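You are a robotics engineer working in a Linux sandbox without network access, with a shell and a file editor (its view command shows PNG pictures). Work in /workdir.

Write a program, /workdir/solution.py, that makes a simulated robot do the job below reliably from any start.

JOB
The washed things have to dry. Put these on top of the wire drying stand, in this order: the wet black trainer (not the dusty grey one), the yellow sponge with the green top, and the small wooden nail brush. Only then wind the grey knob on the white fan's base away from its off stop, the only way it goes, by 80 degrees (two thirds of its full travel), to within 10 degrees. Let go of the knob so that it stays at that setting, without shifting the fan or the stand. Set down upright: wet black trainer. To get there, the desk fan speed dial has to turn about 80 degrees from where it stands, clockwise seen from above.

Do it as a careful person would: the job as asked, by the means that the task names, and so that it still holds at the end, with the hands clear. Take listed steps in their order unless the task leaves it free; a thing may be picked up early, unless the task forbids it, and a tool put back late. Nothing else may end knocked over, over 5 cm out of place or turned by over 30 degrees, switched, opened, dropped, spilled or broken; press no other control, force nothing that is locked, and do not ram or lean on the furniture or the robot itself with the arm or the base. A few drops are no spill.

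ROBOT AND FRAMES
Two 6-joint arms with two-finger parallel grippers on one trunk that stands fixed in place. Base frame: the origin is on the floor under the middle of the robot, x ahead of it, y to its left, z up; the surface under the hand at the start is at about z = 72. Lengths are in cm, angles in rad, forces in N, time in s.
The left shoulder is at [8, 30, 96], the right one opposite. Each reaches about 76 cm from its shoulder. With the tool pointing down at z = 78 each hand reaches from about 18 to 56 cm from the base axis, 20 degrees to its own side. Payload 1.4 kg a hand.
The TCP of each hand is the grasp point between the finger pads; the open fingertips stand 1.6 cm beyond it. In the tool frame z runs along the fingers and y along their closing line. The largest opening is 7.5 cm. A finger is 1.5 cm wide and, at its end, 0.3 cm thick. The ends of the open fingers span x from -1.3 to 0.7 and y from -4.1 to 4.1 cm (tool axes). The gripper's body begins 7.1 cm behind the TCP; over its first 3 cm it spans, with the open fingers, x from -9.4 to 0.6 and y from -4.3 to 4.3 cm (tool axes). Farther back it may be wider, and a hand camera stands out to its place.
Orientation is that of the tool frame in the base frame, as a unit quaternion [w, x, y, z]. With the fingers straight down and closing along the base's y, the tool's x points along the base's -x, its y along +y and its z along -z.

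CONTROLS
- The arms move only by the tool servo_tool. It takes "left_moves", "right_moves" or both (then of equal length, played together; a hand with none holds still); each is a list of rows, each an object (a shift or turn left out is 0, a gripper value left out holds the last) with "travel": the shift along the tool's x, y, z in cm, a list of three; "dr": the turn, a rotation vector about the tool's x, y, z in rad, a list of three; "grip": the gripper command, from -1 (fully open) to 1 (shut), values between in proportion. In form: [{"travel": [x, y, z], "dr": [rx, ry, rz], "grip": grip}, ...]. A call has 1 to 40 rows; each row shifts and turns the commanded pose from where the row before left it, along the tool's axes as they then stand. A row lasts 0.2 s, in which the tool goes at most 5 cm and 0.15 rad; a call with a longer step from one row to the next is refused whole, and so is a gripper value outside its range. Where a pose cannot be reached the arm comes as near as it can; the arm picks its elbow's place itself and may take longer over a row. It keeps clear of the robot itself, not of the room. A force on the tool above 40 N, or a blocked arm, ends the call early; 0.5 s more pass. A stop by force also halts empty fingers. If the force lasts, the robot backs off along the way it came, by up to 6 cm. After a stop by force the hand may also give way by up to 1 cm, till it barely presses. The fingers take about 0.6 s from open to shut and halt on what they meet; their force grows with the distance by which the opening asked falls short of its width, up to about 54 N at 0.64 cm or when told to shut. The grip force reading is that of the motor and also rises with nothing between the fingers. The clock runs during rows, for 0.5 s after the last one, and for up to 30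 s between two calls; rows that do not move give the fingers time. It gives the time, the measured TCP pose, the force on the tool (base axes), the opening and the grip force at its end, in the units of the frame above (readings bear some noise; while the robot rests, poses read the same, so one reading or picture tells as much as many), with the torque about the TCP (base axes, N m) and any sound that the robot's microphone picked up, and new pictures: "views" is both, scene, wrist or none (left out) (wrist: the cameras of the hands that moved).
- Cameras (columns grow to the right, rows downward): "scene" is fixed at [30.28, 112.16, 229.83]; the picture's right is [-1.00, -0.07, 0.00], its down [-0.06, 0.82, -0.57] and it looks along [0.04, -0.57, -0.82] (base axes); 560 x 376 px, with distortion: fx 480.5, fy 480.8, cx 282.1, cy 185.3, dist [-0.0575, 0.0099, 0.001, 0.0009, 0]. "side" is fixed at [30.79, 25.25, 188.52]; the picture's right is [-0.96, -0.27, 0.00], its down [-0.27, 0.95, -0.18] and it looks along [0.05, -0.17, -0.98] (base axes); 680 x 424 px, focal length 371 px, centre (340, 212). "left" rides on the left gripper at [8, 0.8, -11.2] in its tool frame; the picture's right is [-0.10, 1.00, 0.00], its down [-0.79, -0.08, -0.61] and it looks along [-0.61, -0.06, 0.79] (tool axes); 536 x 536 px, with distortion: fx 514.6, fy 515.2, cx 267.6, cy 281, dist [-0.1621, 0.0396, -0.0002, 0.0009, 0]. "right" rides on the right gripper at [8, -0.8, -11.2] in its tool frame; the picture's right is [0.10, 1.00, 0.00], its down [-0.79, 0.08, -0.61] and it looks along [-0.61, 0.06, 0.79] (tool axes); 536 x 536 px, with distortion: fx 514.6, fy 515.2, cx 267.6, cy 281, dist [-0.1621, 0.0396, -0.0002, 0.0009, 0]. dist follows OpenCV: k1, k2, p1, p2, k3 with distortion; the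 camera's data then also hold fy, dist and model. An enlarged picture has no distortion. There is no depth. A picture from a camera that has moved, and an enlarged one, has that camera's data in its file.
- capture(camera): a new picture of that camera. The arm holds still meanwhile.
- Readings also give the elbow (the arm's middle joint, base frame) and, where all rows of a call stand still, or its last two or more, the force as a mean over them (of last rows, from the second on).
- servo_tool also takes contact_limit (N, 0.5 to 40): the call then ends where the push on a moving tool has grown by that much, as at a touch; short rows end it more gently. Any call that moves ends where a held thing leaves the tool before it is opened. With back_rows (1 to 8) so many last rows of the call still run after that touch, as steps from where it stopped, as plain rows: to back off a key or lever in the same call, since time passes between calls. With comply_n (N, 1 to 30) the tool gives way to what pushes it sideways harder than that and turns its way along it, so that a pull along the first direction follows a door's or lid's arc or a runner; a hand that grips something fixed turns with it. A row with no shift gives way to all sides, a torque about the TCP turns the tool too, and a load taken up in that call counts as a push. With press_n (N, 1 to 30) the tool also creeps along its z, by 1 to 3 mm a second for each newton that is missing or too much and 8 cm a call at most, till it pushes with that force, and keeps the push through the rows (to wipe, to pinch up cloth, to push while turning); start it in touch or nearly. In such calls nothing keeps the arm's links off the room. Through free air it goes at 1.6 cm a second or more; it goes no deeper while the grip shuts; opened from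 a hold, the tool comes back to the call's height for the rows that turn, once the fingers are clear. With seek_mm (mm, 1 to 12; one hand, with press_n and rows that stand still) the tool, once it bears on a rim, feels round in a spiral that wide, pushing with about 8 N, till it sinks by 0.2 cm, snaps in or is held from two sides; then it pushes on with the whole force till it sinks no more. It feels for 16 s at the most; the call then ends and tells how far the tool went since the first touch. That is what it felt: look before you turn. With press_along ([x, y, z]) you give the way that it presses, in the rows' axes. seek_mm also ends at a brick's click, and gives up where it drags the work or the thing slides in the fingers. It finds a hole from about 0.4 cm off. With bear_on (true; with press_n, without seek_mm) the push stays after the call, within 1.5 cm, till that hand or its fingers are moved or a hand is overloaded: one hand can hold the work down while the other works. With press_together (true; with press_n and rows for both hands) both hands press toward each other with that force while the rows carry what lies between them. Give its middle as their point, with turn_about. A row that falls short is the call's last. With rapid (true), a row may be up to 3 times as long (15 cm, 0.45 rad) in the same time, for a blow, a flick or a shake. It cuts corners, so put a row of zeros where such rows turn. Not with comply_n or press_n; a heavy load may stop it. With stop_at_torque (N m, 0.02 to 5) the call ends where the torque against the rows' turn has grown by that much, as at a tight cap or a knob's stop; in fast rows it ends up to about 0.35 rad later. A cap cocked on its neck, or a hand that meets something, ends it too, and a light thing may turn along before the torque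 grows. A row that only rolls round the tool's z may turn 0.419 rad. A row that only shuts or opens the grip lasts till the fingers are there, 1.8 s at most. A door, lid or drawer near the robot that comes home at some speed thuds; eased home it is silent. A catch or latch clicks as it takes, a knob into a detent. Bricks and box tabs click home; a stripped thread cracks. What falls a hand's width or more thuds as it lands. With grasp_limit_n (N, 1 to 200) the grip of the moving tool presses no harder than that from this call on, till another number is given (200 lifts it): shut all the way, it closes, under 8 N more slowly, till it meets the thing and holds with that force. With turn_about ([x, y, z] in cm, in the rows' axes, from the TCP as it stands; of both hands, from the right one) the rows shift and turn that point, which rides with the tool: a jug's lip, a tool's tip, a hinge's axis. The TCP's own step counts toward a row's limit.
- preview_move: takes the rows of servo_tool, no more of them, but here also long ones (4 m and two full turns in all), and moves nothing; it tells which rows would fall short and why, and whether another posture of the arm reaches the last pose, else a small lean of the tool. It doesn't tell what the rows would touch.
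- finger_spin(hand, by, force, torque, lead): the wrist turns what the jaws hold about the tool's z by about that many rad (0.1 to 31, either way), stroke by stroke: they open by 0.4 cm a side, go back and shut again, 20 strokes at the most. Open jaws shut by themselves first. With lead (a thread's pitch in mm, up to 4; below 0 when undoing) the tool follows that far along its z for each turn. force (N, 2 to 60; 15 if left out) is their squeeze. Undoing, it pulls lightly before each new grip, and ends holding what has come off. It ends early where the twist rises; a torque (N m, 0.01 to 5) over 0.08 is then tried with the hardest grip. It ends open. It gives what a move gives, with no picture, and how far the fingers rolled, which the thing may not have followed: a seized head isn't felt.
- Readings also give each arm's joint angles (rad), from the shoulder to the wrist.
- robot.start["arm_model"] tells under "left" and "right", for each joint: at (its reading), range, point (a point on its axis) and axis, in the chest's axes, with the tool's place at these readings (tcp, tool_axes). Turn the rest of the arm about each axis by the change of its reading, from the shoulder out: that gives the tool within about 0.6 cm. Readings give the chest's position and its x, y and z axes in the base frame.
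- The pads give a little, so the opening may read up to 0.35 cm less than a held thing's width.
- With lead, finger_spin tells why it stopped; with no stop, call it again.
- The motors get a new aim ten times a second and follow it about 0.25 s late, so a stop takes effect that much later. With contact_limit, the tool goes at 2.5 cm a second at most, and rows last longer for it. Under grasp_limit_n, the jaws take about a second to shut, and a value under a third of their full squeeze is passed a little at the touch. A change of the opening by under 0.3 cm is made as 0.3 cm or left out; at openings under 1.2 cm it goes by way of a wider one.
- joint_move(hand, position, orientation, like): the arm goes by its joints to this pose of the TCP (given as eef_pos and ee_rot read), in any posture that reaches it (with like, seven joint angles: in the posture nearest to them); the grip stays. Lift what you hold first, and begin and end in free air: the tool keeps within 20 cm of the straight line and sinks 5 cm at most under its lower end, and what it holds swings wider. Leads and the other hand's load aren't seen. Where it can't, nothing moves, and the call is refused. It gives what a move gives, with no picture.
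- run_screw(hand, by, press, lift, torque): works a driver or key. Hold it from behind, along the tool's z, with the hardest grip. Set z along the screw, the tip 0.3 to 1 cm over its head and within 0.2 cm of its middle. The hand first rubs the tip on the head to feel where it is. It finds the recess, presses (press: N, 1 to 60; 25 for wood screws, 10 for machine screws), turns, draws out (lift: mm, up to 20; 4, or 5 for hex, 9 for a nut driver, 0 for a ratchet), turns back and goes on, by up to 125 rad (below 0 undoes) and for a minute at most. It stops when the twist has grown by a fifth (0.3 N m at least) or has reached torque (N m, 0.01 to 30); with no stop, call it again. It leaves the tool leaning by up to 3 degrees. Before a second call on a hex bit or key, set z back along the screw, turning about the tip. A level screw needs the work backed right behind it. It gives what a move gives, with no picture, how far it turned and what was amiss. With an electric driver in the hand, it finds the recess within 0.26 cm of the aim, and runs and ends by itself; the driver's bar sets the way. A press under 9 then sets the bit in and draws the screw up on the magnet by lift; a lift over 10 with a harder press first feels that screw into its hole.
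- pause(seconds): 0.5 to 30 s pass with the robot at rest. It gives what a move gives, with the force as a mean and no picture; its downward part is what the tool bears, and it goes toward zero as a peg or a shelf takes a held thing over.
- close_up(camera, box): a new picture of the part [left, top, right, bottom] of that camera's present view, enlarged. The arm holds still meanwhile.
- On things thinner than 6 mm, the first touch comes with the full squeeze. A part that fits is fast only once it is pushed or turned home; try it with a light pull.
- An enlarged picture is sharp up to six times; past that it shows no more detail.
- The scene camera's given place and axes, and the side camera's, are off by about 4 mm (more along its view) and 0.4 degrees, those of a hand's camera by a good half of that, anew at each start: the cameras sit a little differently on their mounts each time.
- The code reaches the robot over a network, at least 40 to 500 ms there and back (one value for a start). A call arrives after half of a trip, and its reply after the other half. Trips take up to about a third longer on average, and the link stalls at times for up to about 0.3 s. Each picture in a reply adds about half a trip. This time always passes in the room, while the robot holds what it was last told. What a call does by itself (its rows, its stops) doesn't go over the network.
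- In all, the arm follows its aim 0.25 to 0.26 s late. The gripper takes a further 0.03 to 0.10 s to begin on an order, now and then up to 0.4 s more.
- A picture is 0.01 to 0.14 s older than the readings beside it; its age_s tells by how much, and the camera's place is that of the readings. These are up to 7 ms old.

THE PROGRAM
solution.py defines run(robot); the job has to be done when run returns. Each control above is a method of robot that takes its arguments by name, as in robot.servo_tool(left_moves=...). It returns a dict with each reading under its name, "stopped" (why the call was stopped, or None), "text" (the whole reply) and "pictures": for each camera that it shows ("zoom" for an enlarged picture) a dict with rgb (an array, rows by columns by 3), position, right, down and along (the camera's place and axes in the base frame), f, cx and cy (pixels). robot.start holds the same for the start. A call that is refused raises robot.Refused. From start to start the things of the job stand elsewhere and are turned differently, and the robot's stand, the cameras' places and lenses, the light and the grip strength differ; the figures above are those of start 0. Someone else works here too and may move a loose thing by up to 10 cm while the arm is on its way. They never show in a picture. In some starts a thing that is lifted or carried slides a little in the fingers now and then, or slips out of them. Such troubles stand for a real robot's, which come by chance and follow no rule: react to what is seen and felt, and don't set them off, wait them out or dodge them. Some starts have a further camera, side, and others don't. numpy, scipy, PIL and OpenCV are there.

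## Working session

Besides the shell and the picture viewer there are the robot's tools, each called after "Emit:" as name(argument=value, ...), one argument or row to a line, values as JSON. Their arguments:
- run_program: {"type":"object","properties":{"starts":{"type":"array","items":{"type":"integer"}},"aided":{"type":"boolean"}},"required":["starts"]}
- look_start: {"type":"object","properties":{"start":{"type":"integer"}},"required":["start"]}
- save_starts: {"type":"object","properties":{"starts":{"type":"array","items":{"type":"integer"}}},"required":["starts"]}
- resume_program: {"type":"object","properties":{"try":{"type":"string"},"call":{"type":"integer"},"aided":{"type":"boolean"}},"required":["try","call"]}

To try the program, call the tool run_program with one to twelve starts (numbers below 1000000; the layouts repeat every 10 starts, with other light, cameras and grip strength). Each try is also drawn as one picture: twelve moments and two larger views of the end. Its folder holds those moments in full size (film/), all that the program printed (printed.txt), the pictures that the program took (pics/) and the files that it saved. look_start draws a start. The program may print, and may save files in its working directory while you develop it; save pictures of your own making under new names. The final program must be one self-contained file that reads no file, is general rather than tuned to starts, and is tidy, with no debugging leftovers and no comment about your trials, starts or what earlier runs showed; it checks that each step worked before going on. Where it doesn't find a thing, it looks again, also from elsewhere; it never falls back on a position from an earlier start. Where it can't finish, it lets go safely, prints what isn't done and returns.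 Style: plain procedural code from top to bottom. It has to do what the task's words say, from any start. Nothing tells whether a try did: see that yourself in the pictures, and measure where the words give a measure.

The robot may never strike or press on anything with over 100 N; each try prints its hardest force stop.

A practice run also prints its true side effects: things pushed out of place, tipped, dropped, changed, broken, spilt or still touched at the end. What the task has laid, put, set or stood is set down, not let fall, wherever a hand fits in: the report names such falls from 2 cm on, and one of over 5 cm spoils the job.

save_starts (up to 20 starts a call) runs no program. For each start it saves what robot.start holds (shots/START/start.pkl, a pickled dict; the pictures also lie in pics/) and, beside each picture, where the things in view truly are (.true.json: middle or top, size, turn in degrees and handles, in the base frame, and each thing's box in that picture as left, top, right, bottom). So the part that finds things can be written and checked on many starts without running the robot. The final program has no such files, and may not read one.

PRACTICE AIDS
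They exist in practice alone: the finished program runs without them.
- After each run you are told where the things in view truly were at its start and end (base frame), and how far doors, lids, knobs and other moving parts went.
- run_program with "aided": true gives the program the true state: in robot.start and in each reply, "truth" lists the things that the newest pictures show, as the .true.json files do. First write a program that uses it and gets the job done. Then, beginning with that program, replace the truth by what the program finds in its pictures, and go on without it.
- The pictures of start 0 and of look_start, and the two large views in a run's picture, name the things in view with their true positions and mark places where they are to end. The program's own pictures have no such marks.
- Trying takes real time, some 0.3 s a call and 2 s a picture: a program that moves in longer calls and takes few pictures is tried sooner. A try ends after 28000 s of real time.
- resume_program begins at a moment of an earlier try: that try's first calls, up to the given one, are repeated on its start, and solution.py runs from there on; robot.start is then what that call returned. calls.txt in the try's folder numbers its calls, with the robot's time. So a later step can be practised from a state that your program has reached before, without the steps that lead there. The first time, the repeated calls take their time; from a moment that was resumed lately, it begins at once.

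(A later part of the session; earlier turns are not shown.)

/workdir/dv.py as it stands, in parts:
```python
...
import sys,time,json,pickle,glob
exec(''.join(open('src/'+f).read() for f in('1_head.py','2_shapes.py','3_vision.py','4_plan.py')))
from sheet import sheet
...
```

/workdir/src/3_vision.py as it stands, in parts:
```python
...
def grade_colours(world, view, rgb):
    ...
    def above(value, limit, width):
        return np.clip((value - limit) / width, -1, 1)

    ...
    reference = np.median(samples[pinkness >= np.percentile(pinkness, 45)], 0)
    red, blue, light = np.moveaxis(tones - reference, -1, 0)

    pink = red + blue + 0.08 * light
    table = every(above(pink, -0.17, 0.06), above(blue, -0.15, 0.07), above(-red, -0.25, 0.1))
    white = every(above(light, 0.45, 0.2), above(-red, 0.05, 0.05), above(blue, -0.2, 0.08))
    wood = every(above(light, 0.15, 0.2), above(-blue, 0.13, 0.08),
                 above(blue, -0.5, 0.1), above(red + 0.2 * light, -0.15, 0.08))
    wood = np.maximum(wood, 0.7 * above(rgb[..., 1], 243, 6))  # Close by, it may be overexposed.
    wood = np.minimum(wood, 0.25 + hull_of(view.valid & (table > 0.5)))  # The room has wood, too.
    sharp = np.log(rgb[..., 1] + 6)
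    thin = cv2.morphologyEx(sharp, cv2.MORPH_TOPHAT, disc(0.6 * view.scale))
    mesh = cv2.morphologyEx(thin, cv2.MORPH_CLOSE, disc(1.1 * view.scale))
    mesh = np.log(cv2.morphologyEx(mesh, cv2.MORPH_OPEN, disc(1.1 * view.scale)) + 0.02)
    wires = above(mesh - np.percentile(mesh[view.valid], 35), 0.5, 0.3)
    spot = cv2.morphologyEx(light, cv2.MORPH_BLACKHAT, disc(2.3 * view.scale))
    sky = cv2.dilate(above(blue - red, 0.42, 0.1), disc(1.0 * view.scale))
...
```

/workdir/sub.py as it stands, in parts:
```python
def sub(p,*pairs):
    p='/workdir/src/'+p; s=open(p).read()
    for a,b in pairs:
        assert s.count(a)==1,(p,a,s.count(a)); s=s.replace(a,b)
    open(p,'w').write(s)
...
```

```bash
cd /workdir && cat src/6_job.py src/dev.py; cat t25.py; cat sub.py; cat sm.sh; cat ph.sh
```

```text
# ---------------------------------------------------------------- the three things

SQUEEZE = {"trainer": 200, "sponge": 6, "brush": 25}
ALONG_TOP = (0.4, 0.7, 0, 0, 0, 0.05)  # Steps of a fit from close by that keeps a thing's height.


def withdraw(world, hand):
    """Lift the open fingers off a thing. Each short step takes up the sideways lag of the last."""
    at = station(world, hand)
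    for height in (0.6, 1.0, 1.5, 2.1, 3.0):
        move(world, hand, [backed(at, height)], 0.8)
    move(world, hand, [backed(at, LOW), backed(at, HOVER)], 1.2)


def still_held(world):
    """Whether the thing is still between the fingers; if it is gone, note where it was lost."""
    held = world.held
    if world.readings[held.hand + "_grip_width"] > 0.6 * held.width or set_fingers(world, held.hand, 0) > 0.25:
        return True
    world.places[held.name] = tool_place(station(world, held.hand)) @ held.in_hand
    world.places[held.name][2, 3] = TABLE_Z
    world.held = None
    return False


def sideways_error(world, grip, target, on_thing):
    """From just over a thing, see how far aside the target lies; None if the thing isn't seen."""
    name, hand, picture = grip.name, grip.hand, snap(world, grip.hand)
    place, quality = fit_near(world, name, world.places[name], [picture], (0.3, 0.3, 0.4, 0, 0, 0.05))
    if quality < FAIR:
        return None
    view, across = make_view(world, picture, station(world, hand)[:3], 6.5, 400), tool_axes(target)[:, 1]
    goal = (place @ on_thing)[:3, 3] - camera_error(world, hand, view, "open fingers")
    log('   centre off %.2f'%((goal - target[:3]) @ across)) #DEV
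    return (target[:3] - goal) @ across * across


def come_down(world, grip, doubt):
    """Bring the open fingers round the thing, looking on the way; return the station reached.

    Return None if the thing isn't seen within doubt (cm) of its place, or the hand is held up.
    """
    name, hand, target = grip.name, grip.hand, grip.station
    on_thing = np.linalg.inv(world.places[name]) @ tool_place(target)
    set_fingers(world, hand, OPEN)
    if not travel(world, hand, backed(target, HOVER), slack=0.8):
        return None
    for height, steps in ((HOVER, (1, 1, 0.6, 0, 0, 0.1)), (LOW, ALONG_TOP)):
        if height == LOW:
            move(world, hand, [backed(target, LOW + 0.6)], 1.0)
            move(world, hand, [backed(target, LOW)], 1.0)
        if look_again(world, name, hand, steps) > doubt:
            return None
        target = station_of(world.places[name] @ on_thing)
        swing = 0.07 * max(grip.clear, 0.7)
        target[2] = grip.station[2] + np.clip(target[2] - grip.station[2], -0.6, 0.9)
        target[3] = grip.station[3] + np.clip(wrap(target[3] - grip.station[3]), -swing, swing)
    set_fingers(world, hand, grip.opening)
    barely_fits = grip.opening == OPEN
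    for height in (4.5, 4.0, 3.5, 3.1, 2.7, 1.5, 0.3, 0):
        move(world, hand, [backed(target, height)], 0.8, contact_limit=14)
        if np.linalg.norm((station(world, hand) - backed(target, height))[:3]) > 1.5:
            world.handled.add(name)
            return None
        if barely_fits and height == 4.0:
            error = sideways_error(world, grip, target, on_thing)
            if error is None:
                return None
            target[:3] -= error
    if barely_fits and look_again(world, name, hand, (0.3, 0.3, 0.4, 0, 0, 0), 0.22) == np.inf:
        world.handled.add(name)  # A finger may have tipped it.
        return None
    return target


def clings(world, grip):
    """Whether a thing that was let go has caught on a fingertip and risen with the hand."""
    resting_place = world.places[grip.name]
    risen = tool_place(raised(station(world, grip.hand), -2)) @ grip.in_hand
    view = make_view(world, snap(world, grip.hand), middle_of(grip.name, risen), VIEW_RADII[grip.name])
    place, quality = fit(world, [view], grip.name, [resting_place, risen], (0.6, 0.6, 0.7, 0.1, 0.1, 0.1))
    log('   clings? q %.2f rise %.1f'%(quality,(place - resting_place)[2, 3])) #DEV
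    return quality > FAIR and (place - resting_place)[2, 3] > 3


def let_go(world):
    held, hand = world.held, world.held.hand
    at, world.held = station(world, hand), None
    world.places[held.name] = tool_place(at) @ held.in_hand
    for _ in range(4):
        set_fingers(world, hand, release_opening(held))
        withdraw(world, hand)
        if held.name != "sponge" or not clings(world, held):
            return
        reach(world, hand, [backed(at, LOW), at], 0.8)
        set_fingers(world, hand, 0)
    set_fingers(world, hand, OPEN)
    raise Unfinished("the sponge clings to the fingers")


def pick_up(world, grip, misses):
    """Take the thing and lift it a little; return whether it is held."""
    name, hand = grip.name, grip.hand
    target = come_down(world, grip, min(2.4 + 0.6 * misses, 3.5) if name == "trainer" else 3.5)
    if target is not None:
        width = set_fingers(world, hand, 0, grasp_limit_n=min(20, SQUEEZE[name]))
        if width > 0.3:
            world.handled.add(name)
        if SQUEEZE[name] > 20:
            width = set_fingers(world, hand, 0, grasp_limit_n=SQUEEZE[name])
        if 0.55 * grip.width < width < grip.width + 0.9:
            world.held = grip
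            del world.places[name]
            reach(world, hand, [backed(target, LOW)], 1.0, slack=1.0)
            if still_held(world):
                if world.readings[hand + "_grip_width"] > 0.75 * width or misses > 2:
                    return True
                # It has slid down to the fingertips: put it back and take it anew.
                press_down(world, hand, LOW + 2)
                let_go(world)
                return False
        set_fingers(world, hand, grip.opening)
    world.failed[hand].append(grip.station)
    withdraw(world, hand)
    return False


def set_on_stand(world, spot):
    """Carry the held thing over its spot and set it down by feel; return whether that was done."""
    held = world.held
    height = SAG[held.name] + 3.7
    for _ in range(4):
        arrived = travel(world, held.hand, raised(spot.station, height), slack=0.8)
        if not still_held(world):
            return False
        if check_on(world, "stand") and arrived:
            press_down(world, held.hand, height + 2.5)
            if not still_held(world):
                return False
            if -2.5 < station(world, held.hand)[2] - spot.station[2] < height - 1:
                let_go(world)
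                world.places[held.name] = spot.place
                return True
            move(world, held.hand, [raised(spot.station, height + 1.5)], 1.0)
        spot = plan_spot(world, [held])
        if not spot:
            break
    raise Unfinished(f"no clear spot on the stand was reached with the {held.name}")


def is_on_stand(world, name):
    place = world.places[name]
    middle = middle_of(name, place)
    return (middle[2] > STAND_Z and stand_margin(world, middle) > 1
            and (name != "trainer" or place[2, 2] > 0.9))


def put_on_stand(world, name):
    """Go on till the thing has been set down on the stand and is seen to lie there."""
    misses = 0
    for _ in range(8):
        grips = clear_grips(world, name)
        spot = grips and plan_spot(world, grips)
        if spot and pick_up(world, spot.grip, misses) and set_on_stand(world, spot):
            # Seen from the fixed cameras, the trainer may hide the small things.
            seen = name != "trainer" and look_again(world, name, spot.grip.hand, ALONG_TOP) < 3.5
            park(world)
            if look_again(world, name, least=0.22) == np.inf and not seen:
                find(world, [name])
            if is_on_stand(world, name):
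                return
        else:
            misses += 1
            if misses > 2:
                world.handled.add(name)
            find(world, [name], fixed=misses % 3 != 0)
    raise Unfinished(f"the {name} could not be taken, or did not stay on the stand")


# ---------------------------------------------------------------- the knob

def face_knob(world, outlook):
    """Go to an outlook before the knob; return whether the hand got there."""
    return any(travel(world, "right", knob_station(world.places["fan"], *outlook, swing), slack=0.6)
               for swing in (0, 10, -10))


def look_at_fan(world, least):
    """Fit the fan's foot with the right hand's camera; return how far off it was, if it is seen."""
    fan = world.places["fan"]
    place, quality = fit_near(world, "foot", fan, [snap(world, "right")], (1, 1, 1.5, 0.04, 0.04, 0.1))
    if quality < least:
        return np.inf
    world.places["fan"] = place
    return np.linalg.norm(apply(place, KNOB) - apply(fan, KNOB))


def read_knob(world, expected):
    """The knob's angle in degrees, clockwise from pointing at the fan's stem."""
    for _ in range(4):
        moved = look_at_fan(world, GOOD) if face_knob(world, KNOB_FAR) else np.inf
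        if moved == np.inf:
            find(world, ["fan"])
        if moved > 2.5:
            continue
        fan = world.places["fan"]
        guesses = [fan @ place_at(KNOB, turn(-UP * (expected + off) * DEG)) for off in (0, -25, 25, -50)]
        centre = middle_of("knob", guesses[0])
        view = make_view(world, snap(world, "right", centre, 4), centre, VIEW_RADII["knob"], 400)
        knob, quality = fit(world, [view], "knob", guesses, (0.3, 0.3, 0.6, 0, 0, 0.2))
        if quality > GOOD:
            return -bearing((np.linalg.inv(fan) @ knob)[:3, 0]) / DEG
    raise Unfinished("the knob's setting cannot be seen")


def sight_knob(world, angle):
    """See the knob and the fingertips in one picture, which cancels the camera's own error.

    Return the fan's place as the hand has to take it, or None if the knob isn't there.
    """
    fan, tool = world.places["fan"], tool_place(station(world, "right"))
    guess = fan @ place_at(KNOB, turn(-UP * angle * DEG))
    centre = middle_of("knob", guess)
    view = make_view(world, snap(world, "right", centre, 5.5), centre, 4.4, 400)
    view.valid[:] = True
    knob, _ = fit(world, [view], "profile", [guess], (0.3, 0.3, 0.4, 0, 0, 0))
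    fingers, _ = fit(world, [view], "fingers", [tool], (0.25, 0.25, 0.25, 0, 0, 0))
    log('   sight',((knob - guess - fingers + tool)[:3, 3]@fan[:3,:3]).round(2),'dark %.2f'%grade_of(view, ["dark"])[paint(view, "profile", knob) > 0].mean()) #DEV
    if grade_of(view, ["dark"])[paint(view, "profile", knob) > 0].mean() < 0.2:
        return None
    return place_at((knob - guess - fingers + tool)[:3, 3], np.eye(3)) @ fan


def wind_knob(world, angle, goal):
    """Turn the knob from one angle to about another.

    The fan's cage hangs over the knob, so the hand comes in low and turns it in short strokes.
    """
    hand, gap = "right", obstacles(world, without=("fan",))

    def at(pose, swing):
        return knob_station(world.places["fan"], *pose, swing)

    def clearance(swing):
        stations = np.array([at(KNOB_GRIP, swing), at(KNOB_ENTRY, swing)])
        return min(2.0, room(gap, hand, stations, hand_balls(KNOB_OPENING))) - abs(swing) / 30

    middle = max((0, 4, -4), key=lambda swing: min(clearance(swing - 10), clearance(swing + 10)))
    entry = max((middle, middle + 8, middle - 8), key=clearance)
    strokes = int(np.ceil(abs(goal - angle) / 21))
    sweep = (goal - angle) / strokes + np.sign(goal - angle)  # The soft joints lose a little of it.
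    set_fingers(world, hand, KNOB_OPENING)
    fan = None if reach(world, hand, [at(KNOB_ENTRY, entry)], 1.2) else sight_knob(world, angle)
    if fan is not None:
        world.places["fan"] = fan
        stroke = [at(KNOB_GRIP, middle + share * sweep) for share in np.linspace(0.5, -0.5, 5)]
        stopped = reach(world, hand, [at(KNOB_ABOVE, entry)], 0.5) or reach(world, hand, stroke[:1], 0.5)
        for left in reversed(range(strokes)):
            if stopped or not 2.5 < set_fingers(world, hand, 0, grasp_limit_n=7) < 3.7:
                break
            stopped = follow(world, hand, stroke, 0.7)
            set_fingers(world, hand, KNOB_OPENING)
            if left and not stopped:
                stopped = follow(world, hand, stroke[::-1], 1.0)
                if np.linalg.norm((station(world, hand) - stroke[0])[:3]) > 0.4:
                    stopped = move(world, hand, stroke[:1], 0.5)
        set_fingers(world, hand, KNOB_OPENING)
        move(world, hand, [at(KNOB_ABOVE, entry), at(KNOB_ENTRY, entry)], 0.8)
    move(world, hand, [at(KNOB_NEAR, 0)], 1.2)
    set_fingers(world, hand, OPEN)


def set_knob(world, by):
    set_fingers(world, "right", OPEN)
    angle = read_knob(world, 0)
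    goal = angle + by
    for tolerance in (5, 5, 5, 6, 7, 7):
        if face_knob(world, KNOB_NEAR) and not 1.5 < look_at_fan(world, FAIR) < np.inf:
            wind_knob(world, angle, goal)
        angle = read_knob(world, goal)
        if abs(goal - angle) < tolerance:
            return
    raise Unfinished(f"the knob stands {abs(goal - angle):.0f} degrees off its setting")


# ---------------------------------------------------------------- the job

def run(robot):
    world = SimpleNamespace(robot=robot, readings=robot.start, places={}, held=None,
                            handled=set(), failed={hand: [] for hand in SHOULDERS})
    to_do = [f"{name} on the stand" for name in THINGS] + ["knob set"]
    try:
        for hand in PARKED:
            move(world, hand, [raised(station(world, hand), 7), PARKED[hand]])
        find(world, ["fan", "stand", *THINGS])
        for name in THINGS:
            put_on_stand(world, name)
            to_do.pop(0)
        for name in THINGS:
            if not check_on(world, name) and not is_on_stand(world, name):
                to_do.insert(0, f"{name} on the stand")
                put_on_stand(world, name)
                to_do.pop(0)
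        set_knob(world, 80)
        print("Done: trainer, sponge and brush are on the stand, and the knob is set.")
    except (Unfinished, robot.Refused) as reason:
        print(f"Not done: {', '.join(to_do)} ({reason}).")
    if world.held:
        press_down(world, world.held.hand, 30)
        let_go(world)
    park(world)


# ================= DEV HARNESS
import pickle as _pk, time as _tm, traceback as _tb
_LOG=open('log.txt','w'); _T={}; _REC=[]; _IMS=[]; _S={'pic':None}
def log(*a): print(*a,file=_LOG,flush=True)
_KEY={'profile':'desk fan speed dial','fingers':'-','open fingers':'-','collar':'wet trainer','trainer':'wet trainer','brush':'nail brush','stand':'wire drying stand','sponge':'sponge','fan':'desk fan speed dial','knob':'desk fan speed dial','foot':'desk fan speed dial'}
def _true(n):
    T=_T; t=T.get(_KEY[n])
    if t is None: return None
    if n=='sponge': c=np.array(t['corners'])[:,:2]; D=(c[:,None]-c).reshape(-1,2); d=np.linalg.norm(D,axis=1); yaw=bearing(D[abs(d-9).argmin()]) if abs(d-9).min()<abs(d-6).min()+.1 else bearing(D[abs(d-6).argmin()])+np.pi/2; z=t['centre'][2]-1.6
    elif n in('fan','knob','foot','profile'): yaw=(T.get('desk fan',{'yaw':-129})['yaw']+90)*DEG-(n in('knob','profile'))*t['now']*DEG; z=72
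    else: yaw=t.get('yaw',0)*DEG; z=t['foot_top_z'][0]
    return place_at(np.array([*t['centre'][:2],z])+6*unit(yaw)*(n in('fan','foot')),turn(UP*yaw))
def _err(n,P):
    Q=_true(n)
    if Q is None or P is None: return ''
    return 'err %s tilt %s'%(np.r_[(P-Q)[:3,3],wrap(bearing(P[:3,0])-bearing(Q[:3,0]),2*np.pi if n in('trainer','collar','fan','knob','foot') else np.pi)/DEG].round(1),_T[_KEY[n]].get('tilt'))
np.set_printoptions(suppress=True)
def _st(s): return ' '.join('%.1f'%v for v in np.r_[s[:3],s[3:]/DEG])
_call=call
def call(world,control,**a):
    r=_call(world,control,**a)
    for t in r.get('truth',[]):
        if 'centre' in t:
            o=_T.get(t['name'])
            if o and t['name'] in _KEY.values() and (np.linalg.norm(np.subtract(o['centre'],t['centre']))>.09 or abs(o.get('now',0)-t.get('now',0))>.4): log('      truth',t['name'],t['centre'],t.get('yaw',''),t.get('tilt',''),t.get('now',''))
            _T[t['name']]=t
    if control=='servo_tool':
        h='left' if 'left_moves' in a else 'right'; rows=a[h+'_moves']
        log('%6.1f'%r['time_s'],h[0],'n%d'%len(rows),('grip %.2f'%rows[0]['grip']) if 'grip' in rows[0] else 'PRESS' if 'press_n' in a else '',_st(station(world,h)),'w',r[h+'_grip_width'],'F',np.round(r[h+'_wrist_force']).astype(int),('STOP '+r['stopped'][:75]) if r['stopped'] else '',r.get('sound',''))
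    elif r.get('pictures'):
        for k,p in r['pictures'].items():
            p=dict(p); p['jpg']=cv2.imencode('.png' if a.get('camera') in SHOULDERS else '.jpg',p.pop('rgb'))[1]
            _REC.append(dict(camera=a.get('camera'),key=k,pic=p,T=dict(_T),places=dict(world.places),held=world.held and dict(vars(world.held)),r={k:v for k,v in world.readings.items() if k not in('pictures','truth','text','arm_model')}))
    return r
_fit=fit
def fit(world,views,name,guesses,*a,**k):
    P,q=_fit(world,views,name,guesses,*a,**k)
    if len(guesses)==1 or name=='knob':
        log('   fit',name,'#%d'%(len(_REC)-1),'q %.2f'%q,'up',(P[:2,2]/DEG).round(0),'moved %.1f'%shifted_by(name,guesses[0],P),_err(name,P))
        for v in filter(None,views):
            im=np.clip(v.rgb[:,:,::-1]*1.3,0,255).astype(np.uint8); im[~v.valid]//=2
            im[cv2.morphologyEx(paint(v,name,P),cv2.MORPH_GRADIENT,np.ones((2,2),np.uint8))>0]=(0,255,0)
            im=cv2.resize(im,(220,220)); cv2.putText(im,'%d %s %.2f'%(len(_REC)-1,name,q),(2,12),0,.45,(0,255,255)); _IMS.append(im)
    return P,q
_search=search
def search(world,pictures,name,*a,**k):
    P,q=_search(world,pictures,name,*a,**k); log('   search',name,'#%d'%(len(_REC)-1),'q %.2f'%q,P is not None and (P[:3,3].round(1),P[:3,2].round(1)),_err(name,P)); return P,q
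_plan_spot=plan_spot
def plan_spot(world,grips,*a,**k):
    s=_plan_spot(world,grips,*a,**k); log('== plan',grips[0].name,s and (s.grip.hand,_st(s.grip.station),'%.1f'%s.grip.merit,'->',_st(s.station),'%.1f'%s.merit)); return s
_plan_path=plan_path
def plan_path(world,hand,goal,*a,**k):
    p=_plan_path(world,hand,goal,*a,**k); log('   path',' > '.join(_st(s) for s in p) if p else 'NONE to '+_st(goal)); return p
_read_knob=read_knob
def read_knob(world,*a):
    r=_read_knob(world,*a); log('   READ %.1f true %s'%(r,_T.get(_KEY['knob'],{}).get('now'))); return r
_run=run
def run(robot):
    for t in robot.start.get('truth',[]):
        if 'centre' in t: _T[t['name']]=t
    t0=_tm.process_time()
    try: _run(robot)
    except Exception: log(_tb.format_exc()); print(_tb.format_exc()[-600:])
    log('cpu',_tm.process_time()-t0); _pk.dump(_REC,open('rec.pkl','wb'))
    if _IMS:
        while len(_IMS)%8: _IMS.append(0*_IMS[0])
        cv2.imwrite('fits.jpg',np.vstack([np.hstack(_IMS[i:i+8]) for i in range(0,len(_IMS),8)]))
# collect brush pictures: t25.py collect | eval part
exec(open('dv.py').read())
import re
if sys.argv[1]=='collect':
    D=[]
    for d in sorted(glob.glob('runs/02[0-5]*/log.txt')):
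        L=open(d).read()
        idx=[(int(a),float(b)) for a,b in re.findall(r'fit brush #(\d+) q (\S+)',L)]
        if not idx: continue
        R=records(d.split('/')[1])
        for i,q in idx:
            e=R[i]
            if e['camera'] in SHOULDERS and 'nail brush' in e['T'] and e['T']['nail brush'].get('tilt',0)<5:
                s=station(e['w'],e['camera']); P=e['w'].places['brush']
                if np.linalg.norm(true_place(e['T'],'brush')[:3,3]-P[:3,3])>4: continue
                h=s[2]-P[2,3]-2.3; kind='stand' if P[2,3]>80 else 'last' if h<2.5 else 'low' if h<7.2 else 'hover'
                del e['pic']['jpg']; D.append((d[5:8]+'/'+d[14:16]+':%d'%i,kind,q,e))
    pickle.dump(D,open('brush.pkl','wb')); print(len(D))
else:
    D=pickle.load(open('brush.pkl','rb')); out={}
    ST={'hover':(1,1,.6,0,0,.1),'low':(.4,.7,0,0,0,.05),'stand':(.4,.7,0,0,0,.05),'last':eval(sys.argv[3]) if len(sys.argv)>3 else (.3,.3,0,0,0,0)}
    for tag,kind,q0,e in D[int(sys.argv[2])::2]:
        P0=e['w'].places['brush']; P,q=fit_near(e['w'],'brush',P0,[e['pic']],ST[kind]); out.setdefault(kind,[]).append((q,tag,q0,shifted_by('brush',P0,P)))
    for k,v in out.items(): print(k,len(v),'median %.2f'%np.median([x[0] for x in v]),' '.join('%s %.2f(%.2f,m%.1f)'%(t,q,q0,m) for q,t,q0,m in sorted(v)[:5]))
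def sub(p,*pairs):
    p='/workdir/src/'+p; s=open(p).read()
    for a,b in pairs:
        assert s.count(a)==1,(p,a,s.count(a)); s=s.replace(a,b)
    open(p,'w').write(s)
def between(p,a,b,new):
    p='/workdir/src/'+p; s=open(p).read(); i=s.index(a); j=s.index(b,i+1) if b else len(s)
    open(p,'w').write(s[:i]+new+s[j:])
for d in runs/$1*; do echo -n "${d#runs/}: "; awk '/fit foot/{exit} 1' $d/log.txt | grep -E "== plan|STOP|grip 1.00|thud|search|NONE|Error" | awk '/== plan/{printf "%s%s ", substr($3,1,2), ($4=="None"?"-NONE":"")} /search/{printf "s%s%s ", substr($2,1,1), substr($5,2)} /grip 1.00/{printf "(%s) ", $13} /left the/{printf "LEFT "} /STOP/{printf "STOP "} /thud/{printf "THUD "} /path NONE/{printf "NOPATH "} /Error/{printf "ERROR "}'; grep READ $d/log.txt | awk '{printf "|%s/%s", $2,$4}'; echo; done
#!/bin/bash
# ph.sh RUN from-regex to-regex [max]
awk "/$2/{p=1} p" /workdir/runs/$1/log.txt | awk "NR>1&&/$3/{exit} 1" | grep -v '^   path [0-9]' | cut -c1-150 | sed 's/  */ /g; s/up \[-*0. -*0.\] //; s/ tilt None//; s/array//g' | head -${4:-80}
```

```bash
cd /workdir && export OMP_NUM_THREADS=1 OPENBLAS_NUM_THREADS=1 && python3 - <<'E'
from sub import *
sub('3_vision.py',("wood = np.maximum(wood, 0.7 * above(rgb[..., 1], 243, 6))  # Close by, it may be overexposed.",
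"wood = np.maximum(wood, above(rgb[..., 1], 243, 6).clip(-1, 0.7))  # It may be overexposed."))
E
./build.sh dev; (python3 t25.py eval 0 > /tmp/e0.txt &  python3 t25.py eval 1 > /tmp/e1.txt; wait); cat /tmp/e0.txt /tmp/e1.txt
```

```text
1389 solution.py
hover 40 median 0.92 020/60:11 0.70(0.69,m3.4) 022/75:17 0.72(0.72,m1.8) 025/96:21 0.74(0.24,m1.6) 024/83:18 0.78(0.78,m0.6) 025/98:31 0.79(0.79,m2.4)
last 35 median 0.56 025/98:23 0.04(0.04,m1.2) 022/78:20 0.15(0.15,m1.2) 020/65:14 0.16(0.16,m1.1) 025/98:33 0.19(0.19,m0.3) 024/93:19 0.23(0.23,m0.5)
low 10 median 0.92 021/61:25 0.76(0.83,m3.4) 023/84:25 0.81(0.81,m0.4) 021/61:22 0.82(0.82,m1.2) 025/98:27 0.90(0.90,m0.5) 023/83:23 0.91(0.91,m0.2)
stand 6 median 0.62 023/83:27 0.39(0.39,m0.4) 023/82:27 0.56(0.56,m0.7) 025/98:44 0.59(0.59,m1.5) 020/69:19 0.65(0.64,m0.6) 023/84:29 0.76(0.76,m0.9)
low 36 median 0.89 023/88:19 0.52(0.52,m0.3) 021/61:28 0.55(0.86,m2.3) 022/75:18 0.68(0.68,m0.1) 024/83:19 0.79(0.79,m0.2) 020/62:12 0.80(0.72,m0.2)
stand 32 median 0.75 024/92:22 0.40(0.40,m0.8) 021/61:33 0.41(0.43,m3.1) 024/86:28 0.42(0.42,m0.3) 024/97:24 0.44(0.44,m1.5) 024/91:23 0.53(0.53,m1.7)
hover 12 median 0.93 025/96:24 0.75(0.32,m1.6) 020/69:15 0.83(0.84,m2.8) 023/83:22 0.89(0.89,m0.6) 023/84:24 0.91(0.91,m2.1) 021/61:21 0.92(0.92,m2.5)
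last 10 median 0.32 021/61:23 0.01(-0.00,m1.4) 025/98:37 0.09(0.09,m1.2) 024/98:20 0.15(0.15,m1.3) 025/98:28 0.20(0.20,m1.2) 023/84:26 0.32(0.32,m0.3)
```

Emit:
run_program(
  starts=[99,100,101,102,103,104,105,106,107,108],
  aided=true,
)

```text
start 99: the program ran to its end; ended at 344 s after 161 calls; force stops 0; side effects: none; picture: runs/031_start99/film.png
truly, at the start (base frame, cm): wet trainer middle [46.7, 40.6, 77.5], turned -136.0 degrees; wire drying stand top [51.6, 4.8, 84.8], turned 89.0 degrees; sponge middle [28.9, -14.9, 73.6]; nail brush middle [29.2, 14.9, 73.7], turned 52.0 degrees; desk fan speed dial middle [61.3, -28.2, 76.7], turned to 0.0 degrees (shut 0.0, open 120.0); desk fan vanes middle [63.5, -30.0, 98.5], turned to -0.6 degrees (shut 0.0, open 180.0); desk fan middle [66.7, -32.6, 91.9], turned -129.0 degrees; wire drying stand middle [51.6, 4.8, 78.4], turned 89.0 degrees
truly, at the end (base frame, cm): wet trainer middle [53.0, 11.4, 90.3], turned -157.0 degrees; wire drying stand top [51.6, 4.6, 84.8], turned 89.0 degrees; sponge middle [55.5, -3.9, 86.4]; nail brush middle [44.1, -3.4, 86.5], turned 56.0 degrees; desk fan speed dial middle [61.3, -28.2, 76.7], turned to 78.4 degrees (shut 0.0, open 120.0); desk fan vanes middle [63.5, -30.0, 98.5], turned to 93964.7 degrees (shut 0.0, open 180.0)
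truly, parts that move: desk fan speed dial turns from 0 (shut) to 120 (open) degrees: 0 at the start, 0 to 78.4 on the way, 78.4 at the end; desk fan vanes turns from 0 (shut) to 180 (open) degrees: -0.6 at the start, -0.6 to 93964.7 on the way, 93964.7 at the end
Done: trainer, sponge and brush are on the stand, and the knob is set.

start 100: the program ran to its end; ended at 363 s after 161 calls; force stops 0; side effects: none; picture: runs/031_start100/film.png
truly, at the start (base frame, cm): wet trainer middle [39.6, 39.9, 77.5], turned -78.0 degrees; wire drying stand top [57.4, 5.8, 84.8], turned -154.0 degrees; sponge middle [38.1, -32.7, 73.6]; nail brush middle [31.5, 12.0, 73.7], turned 63.0 degrees; desk fan speed dial middle [61.3, -28.2, 76.7], turned to 0.0 degrees (shut 0.0, open 120.0); desk fan vanes middle [63.5, -30.0, 98.5], turned to -0.6 degrees (shut 0.0, open 180.0); desk fan middle [66.7, -32.6, 91.9], turned -129.0 degrees; wire drying stand middle [57.4, 5.8, 78.4], turned -154.0 degrees
truly, at the end (base frame, cm): wet trainer middle [60.0, 7.8, 90.3], turned -37.0 degrees; wire drying stand top [57.4, 5.8, 84.8], turned -154.0 degrees; sponge middle [53.7, -3.0, 86.4]; nail brush middle [47.0, 4.9, 86.5], turned -31.0 degrees; desk fan speed dial middle [61.3, -28.2, 76.7], turned to 78.8 degrees (shut 0.0, open 120.0); desk fan vanes middle [63.5, -30.0, 98.5], turned to 109333.2 degrees (shut 0.0, open 180.0)
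truly, parts that move: desk fan speed dial turns from 0 (shut) to 120 (open) degrees: 0 at the start, 0 to 78.8 on the way, 78.8 at the end; desk fan vanes turns from 0 (shut) to 180 (open) degrees: -0.6 at the start, -0.6 to 109333 on the way, 109333 at the end
Done: trainer, sponge and brush are on the stand, and the knob is set.

start 101: the program ran to its end; ended at 302 s after 164 calls; force stops 0; side effects: none; picture: runs/031_start101/film.png
truly, at the start (base frame, cm): wet trainer middle [33.0, 32.4, 77.5], turned -66.0 degrees; wire drying stand top [58.2, 3.7, 84.8], turned -93.0 degrees; sponge middle [34.2, -17.0, 73.6]; nail brush middle [38.3, 10.6, 73.7], turned 118.0 degrees; desk fan speed dial middle [61.3, -28.2, 76.7], turned to 0.0 degrees (shut 0.0, open 120.0); desk fan vanes middle [63.5, -30.0, 98.5], turned to -0.6 degrees (shut 0.0, open 180.0); desk fan middle [66.7, -32.6, 91.9], turned -129.0 degrees; wire drying stand middle [58.2, 3.7, 78.4], turned -93.0 degrees
truly, at the end (base frame, cm): wet trainer middle [59.5, 11.2, 90.3], turned -33.0 degrees; wire drying stand top [58.2, 3.7, 84.8], turned -93.0 degrees; sponge middle [52.3, -5.1, 86.4]; nail brush middle [52.9, 4.9, 86.5], turned 153.0 degrees; desk fan speed dial middle [61.3, -28.2, 76.7], turned to 78.7 degrees (shut 0.0, open 120.0); desk fan vanes middle [63.5, -30.0, 98.5], turned to 85887.7 degrees (shut 0.0, open 180.0)
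truly, parts that move: desk fan speed dial turns from 0 (shut) to 120 (open) degrees: 0 at the start, 0 to 78.7 on the way, 78.7 at the end; desk fan vanes turns from 0 (shut) to 180 (open) degrees: -0.6 at the start, -0.6 to 85887.7 on the way, 85887.7 at the end
Done: trainer, sponge and brush are on the stand, and the knob is set.

start 102: the program ran to its end; ended at 320 s after 167 calls; force stops 0; side effects: none; picture: runs/031_start102/film.png
truly, at the start (base frame, cm): wet trainer middle [42.0, 41.7, 77.5], turned -95.0 degrees; wire drying stand top [60.4, 4.9, 84.8], turned -96.0 degrees; sponge middle [46.3, -22.0, 73.6]; nail brush middle [35.2, 1.8, 73.7], turned 12.0 degrees; desk fan speed dial middle [66.3, -28.2, 76.7], turned to 0.0 degrees (shut 0.0, open 120.0); desk fan vanes middle [68.5, -30.0, 98.5], turned to -0.6 degrees (shut 0.0, open 180.0); desk fan middle [71.7, -32.6, 91.9], turned -129.0 degrees; wire drying stand middle [60.4, 4.9, 78.4], turned -96.0 degrees
truly, at the end (base frame, cm): wet trainer middle [60.6, 10.3, 90.3], turned -29.0 degrees; wire drying stand top [60.4, 4.9, 84.8], turned -96.0 degrees; sponge middle [65.6, -3.9, 86.4]; nail brush middle [53.2, -1.5, 86.5], turned 34.0 degrees; desk fan speed dial middle [66.3, -28.2, 76.7], turned to 78.4 degrees (shut 0.0, open 120.0)
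truly, parts that move: desk fan speed dial turns from 0 (shut) to 120 (open) degrees: 0 at the start, 0 to 78.5 on the way, 78.4 at the end; desk fan vanes turns from 0 (shut) to 180 (open) degrees: -0.6 at the start, -0.6 to 66724.5 on the way, 66724.5 at the end
Done: trainer, sponge and brush are on the stand, and the knob is set.

start 103: the program ran to its end; ended at 323 s after 165 calls; force stops 0; side effects: none; picture: runs/031_start103/film.png
truly, at the start (base frame, cm): wet trainer middle [49.3, 30.1, 77.5], turned 180.0 degrees; wire drying stand top [58.8, 0.8, 84.8], turned -180.0 degrees; sponge middle [33.5, -22.6, 73.6]; nail brush middle [28.6, 0.5, 73.7], turned 42.0 degrees; desk fan speed dial middle [61.3, -28.2, 76.7], turned to 0.0 degrees (shut 0.0, open 120.0); desk fan vanes middle [63.5, -30.0, 98.5], turned to -0.6 degrees (shut 0.0, open 180.0); desk fan middle [66.7, -32.6, 91.9], turned -129.0 degrees; wire drying stand middle [58.8, 0.8, 78.4], turned -180.0 degrees
truly, at the end (base frame, cm): wet trainer middle [53.2, 7.4, 90.3], turned 155.0 degrees; wire drying stand top [58.9, 0.8, 84.8], turned -179.0 degrees; sponge middle [49.9, -3.2, 86.4]; nail brush middle [59.1, -5.6, 86.5], turned 29.0 degrees; desk fan speed dial middle [61.3, -28.1, 76.7], turned to 78.5 degrees (shut 0.0, open 120.0); desk fan vanes middle [63.5, -30.0, 98.5], turned to 88639.0 degrees (shut 0.0, open 180.0)
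truly, parts that move: desk fan speed dial turns from 0 (shut) to 120 (open) degrees: 0 at the start, 0 to 78.5 on the way, 78.5 at the end; desk fan vanes turns from 0 (shut) to 180 (open) degrees: -0.6 at the start, -0.6 to 88639 on the way, 88639 at the end
Done: trainer, sponge and brush are on the stand, and the knob is set.

start 104: the program ran to its end; ended at 439 s after 203 calls; force stops 0; side effects: sponge tipped; picture: runs/031_start104/film.png
truly, at the start (base frame, cm): wet trainer middle [32.7, 36.1, 77.5], turned 26.0 degrees; wire drying stand top [53.4, -0.4, 84.8], turned 166.0 degrees; sponge middle [29.0, -14.1, 73.6]; nail brush middle [27.9, 9.2, 73.7], turned -127.0 degrees; desk fan speed dial middle [56.3, -33.2, 76.7], turned to 0.0 degrees (shut 0.0, open 120.0); desk fan vanes middle [58.5, -35.0, 98.5], turned to -0.6 degrees (shut 0.0, open 180.0); desk fan middle [61.7, -37.6, 91.9], turned -129.0 degrees; wire drying stand middle [53.4, -0.4, 78.4], turned 166.0 degrees; desk fan cord middle [76.3, -47.8, 73.2]
truly, at the end (base frame, cm): wet trainer middle [57.2, 5.4, 90.3], turned -19.0 degrees; wire drying stand top [53.4, -0.4, 84.8], turned 166.0 degrees; sponge middle [56.3, -9.5, 88.1]; nail brush middle [44.4, -4.2, 86.5], turned 129.0 degrees; desk fan speed dial middle [56.3, -33.1, 76.7], turned to 78.5 degrees (shut 0.0, open 120.0); desk fan vanes middle [58.5, -34.9, 98.5], turned to 90708.8 degrees (shut 0.0, open 180.0); desk fan middle [61.7, -37.6, 91.9], turned -129.0 degrees
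truly, parts that move: desk fan speed dial turns from 0 (shut) to 120 (open) degrees: 0 at the start, 0 to 78.5 on the way, 78.5 at the end; desk fan vanes turns from 0 (shut) to 180 (open) degrees: -0.6 at the start, -0.6 to 90708.8 on the way, 90708.8 at the end
Done: trainer, sponge and brush are on the stand, and the knob is set.

start 105: the program ran to its end; ended at 387 s after 174 calls; force stops 0; side effects: none; picture: runs/031_start105/film.png
truly, at the start (base frame, cm): wet trainer middle [51.5, 33.1, 77.5], turned -178.0 degrees; wire drying stand top [53.1, 4.3, 84.8], turned -80.0 degrees; sponge middle [38.5, -26.2, 73.6]; nail brush middle [29.2, 6.0, 73.7], turned 65.0 degrees; desk fan speed dial middle [61.3, -28.2, 76.7], turned to 0.0 degrees (shut 0.0, open 120.0); desk fan vanes middle [63.5, -30.0, 98.5], turned to -0.6 degrees (shut 0.0, open 180.0); desk fan middle [66.7, -32.6, 91.9], turned -129.0 degrees; wire drying stand middle [53.1, 4.3, 78.4], turned -80.0 degrees
truly, at the end (base frame, cm): wet trainer middle [51.7, 11.3, 90.3], turned 179.0 degrees; wire drying stand top [53.1, 4.3, 84.8], turned -80.0 degrees; sponge middle [48.0, -1.5, 86.4]; nail brush middle [57.2, -3.4, 86.5], turned 36.0 degrees; desk fan speed dial middle [61.3, -28.1, 76.7], turned to 79.2 degrees (shut 0.0, open 120.0); desk fan vanes middle [63.5, -30.0, 98.5], turned to 104766.0 degrees (shut 0.0, open 180.0)
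truly, parts that move: desk fan speed dial turns from 0 (shut) to 120 (open) degrees: 0 at the start, 0 to 79.2 on the way, 79.2 at the end; desk fan vanes turns from 0 (shut) to 180 (open) degrees: -0.6 at the start, -0.6 to 104766 on the way, 104766 at the end
Done: trainer, sponge and brush are on the stand, and the knob is set.

start 106: the program ran to its end; ended at 319 s after 159 calls; force stops 0; side effects: none; picture: runs/031_start106/film.png
truly, at the start (base frame, cm): wet trainer middle [53.0, 39.5, 77.5], turned 133.0 degrees; wire drying stand top [49.1, 2.7, 84.8], turned 91.0 degrees; sponge middle [29.5, -24.0, 73.6]; nail brush middle [29.2, 13.4, 73.7], turned -105.0 degrees; desk fan speed dial middle [61.3, -28.2, 76.7], turned to 0.0 degrees (shut 0.0, open 120.0); desk fan vanes middle [63.5, -30.0, 98.5], turned to -0.6 degrees (shut 0.0, open 180.0); desk fan middle [66.7, -32.6, 91.9], turned -129.0 degrees; wire drying stand middle [49.1, 2.7, 78.4], turned 91.0 degrees
truly, at the end (base frame, cm): wet trainer middle [50.2, 9.8, 90.3], turned -155.0 degrees; wire drying stand top [49.1, 2.7, 84.8], turned 91.0 degrees; sponge middle [57.2, -4.0, 86.4]; nail brush middle [42.4, -3.1, 86.5], turned -22.0 degrees; desk fan speed dial middle [61.3, -28.2, 76.7], turned to 79.4 degrees (shut 0.0, open 120.0); desk fan vanes middle [63.5, -30.0, 98.5], turned to 89295.3 degrees (shut 0.0, open 180.0)
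truly, parts that move: desk fan speed dial turns from 0 (shut) to 120 (open) degrees: 0 at the start, 0 to 79.4 on the way, 79.4 at the end; desk fan vanes turns from 0 (shut) to 180 (open) degrees: -0.6 at the start, -0.6 to 89295.3 on the way, 89295.3 at the end
Done: trainer, sponge and brush are on the stand, and the knob is set.

start 107: the program ran to its end; ended at 312 s after 163 calls; force stops 1, the hardest at 40 N; side effects: none; picture: runs/031_start107/film.png
truly, at the start (base frame, cm): wet trainer middle [43.2, 36.4, 77.5], turned 170.0 degrees; wire drying stand top [58.0, 5.5, 84.8], turned 83.0 degrees; sponge middle [44.2, -23.5, 73.6]; nail brush middle [36.4, 16.0, 73.7], turned 152.0 degrees; desk fan speed dial middle [66.3, -28.2, 76.7], turned to 0.0 degrees (shut 0.0, open 120.0); desk fan vanes middle [68.5, -30.0, 98.5], turned to -0.6 degrees (shut 0.0, open 180.0); wire drying stand middle [58.0, 5.5, 78.4], turned 83.0 degrees; desk fan middle [71.7, -32.6, 91.9], turned -129.0 degrees
truly, at the end (base frame, cm): wet trainer middle [56.8, 15.3, 90.3], turned 160.0 degrees; wire drying stand top [58.0, 5.5, 84.8], turned 83.0 degrees; sponge middle [61.6, -1.4, 86.4]; nail brush middle [51.2, -1.7, 86.5], turned 124.0 degrees; desk fan speed dial middle [66.3, -28.2, 76.7], turned to 77.3 degrees (shut 0.0, open 120.0)
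truly, parts that move: desk fan speed dial turns from 0 (shut) to 120 (open) degrees: 0 at the start, 0 to 77.3 on the way, 77.3 at the end; desk fan vanes turns from 0 (shut) to 180 (open) degrees: -0.6 at the start, -0.6 to 66699.2 on the way, 66699.2 at the end
Done: trainer, sponge and brush are on the stand, and the knob is set.

start 108: the program ran to its end; ended at 314 s after 163 calls; force stops 0; side effects: none; picture: runs/031_start108/film.png
truly, at the start (base frame, cm): wet trainer middle [36.9, 36.9, 77.5], turned 47.0 degrees; wire drying stand top [49.9, 3.6, 84.8], turned 176.0 degrees; sponge middle [30.0, -29.0, 73.6]; nail brush middle [24.9, 5.3, 73.7], turned 91.0 degrees; desk fan speed dial middle [56.3, -28.2, 76.7], turned to 0.0 degrees (shut 0.0, open 120.0); wire drying stand middle [49.9, 3.6, 78.4], turned 176.0 degrees; desk fan vanes middle [58.5, -30.0, 98.5], turned to -0.6 degrees (shut 0.0, open 180.0); desk fan middle [61.7, -32.6, 91.9], turned -129.0 degrees
truly, at the end (base frame, cm): wet trainer middle [55.8, 4.0, 90.3], turned -63.0 degrees; wire drying stand top [49.9, 3.6, 84.8], turned 176.0 degrees; sponge middle [42.7, -0.8, 86.4]; nail brush middle [40.5, 10.1, 86.5], turned 118.0 degrees; desk fan speed dial middle [56.3, -28.2, 76.7], turned to 78.7 degrees (shut 0.0, open 120.0); desk fan vanes middle [58.5, -30.0, 98.5], turned to 106532.4 degrees (shut 0.0, open 180.0); desk fan middle [61.7, -32.6, 91.9], turned -129.0 degrees
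truly, parts that move: desk fan speed dial turns from 0 (shut) to 120 (open) degrees: 0 at the start, 0 to 78.7 on the way, 78.7 at the end; desk fan vanes turns from 0 (shut) to 180 (open) degrees: -0.6 at the start, -0.6 to 106532 on the way, 106532 at the end
Done: trainer, sponge and brush are on the stand, and the knob is set.
```

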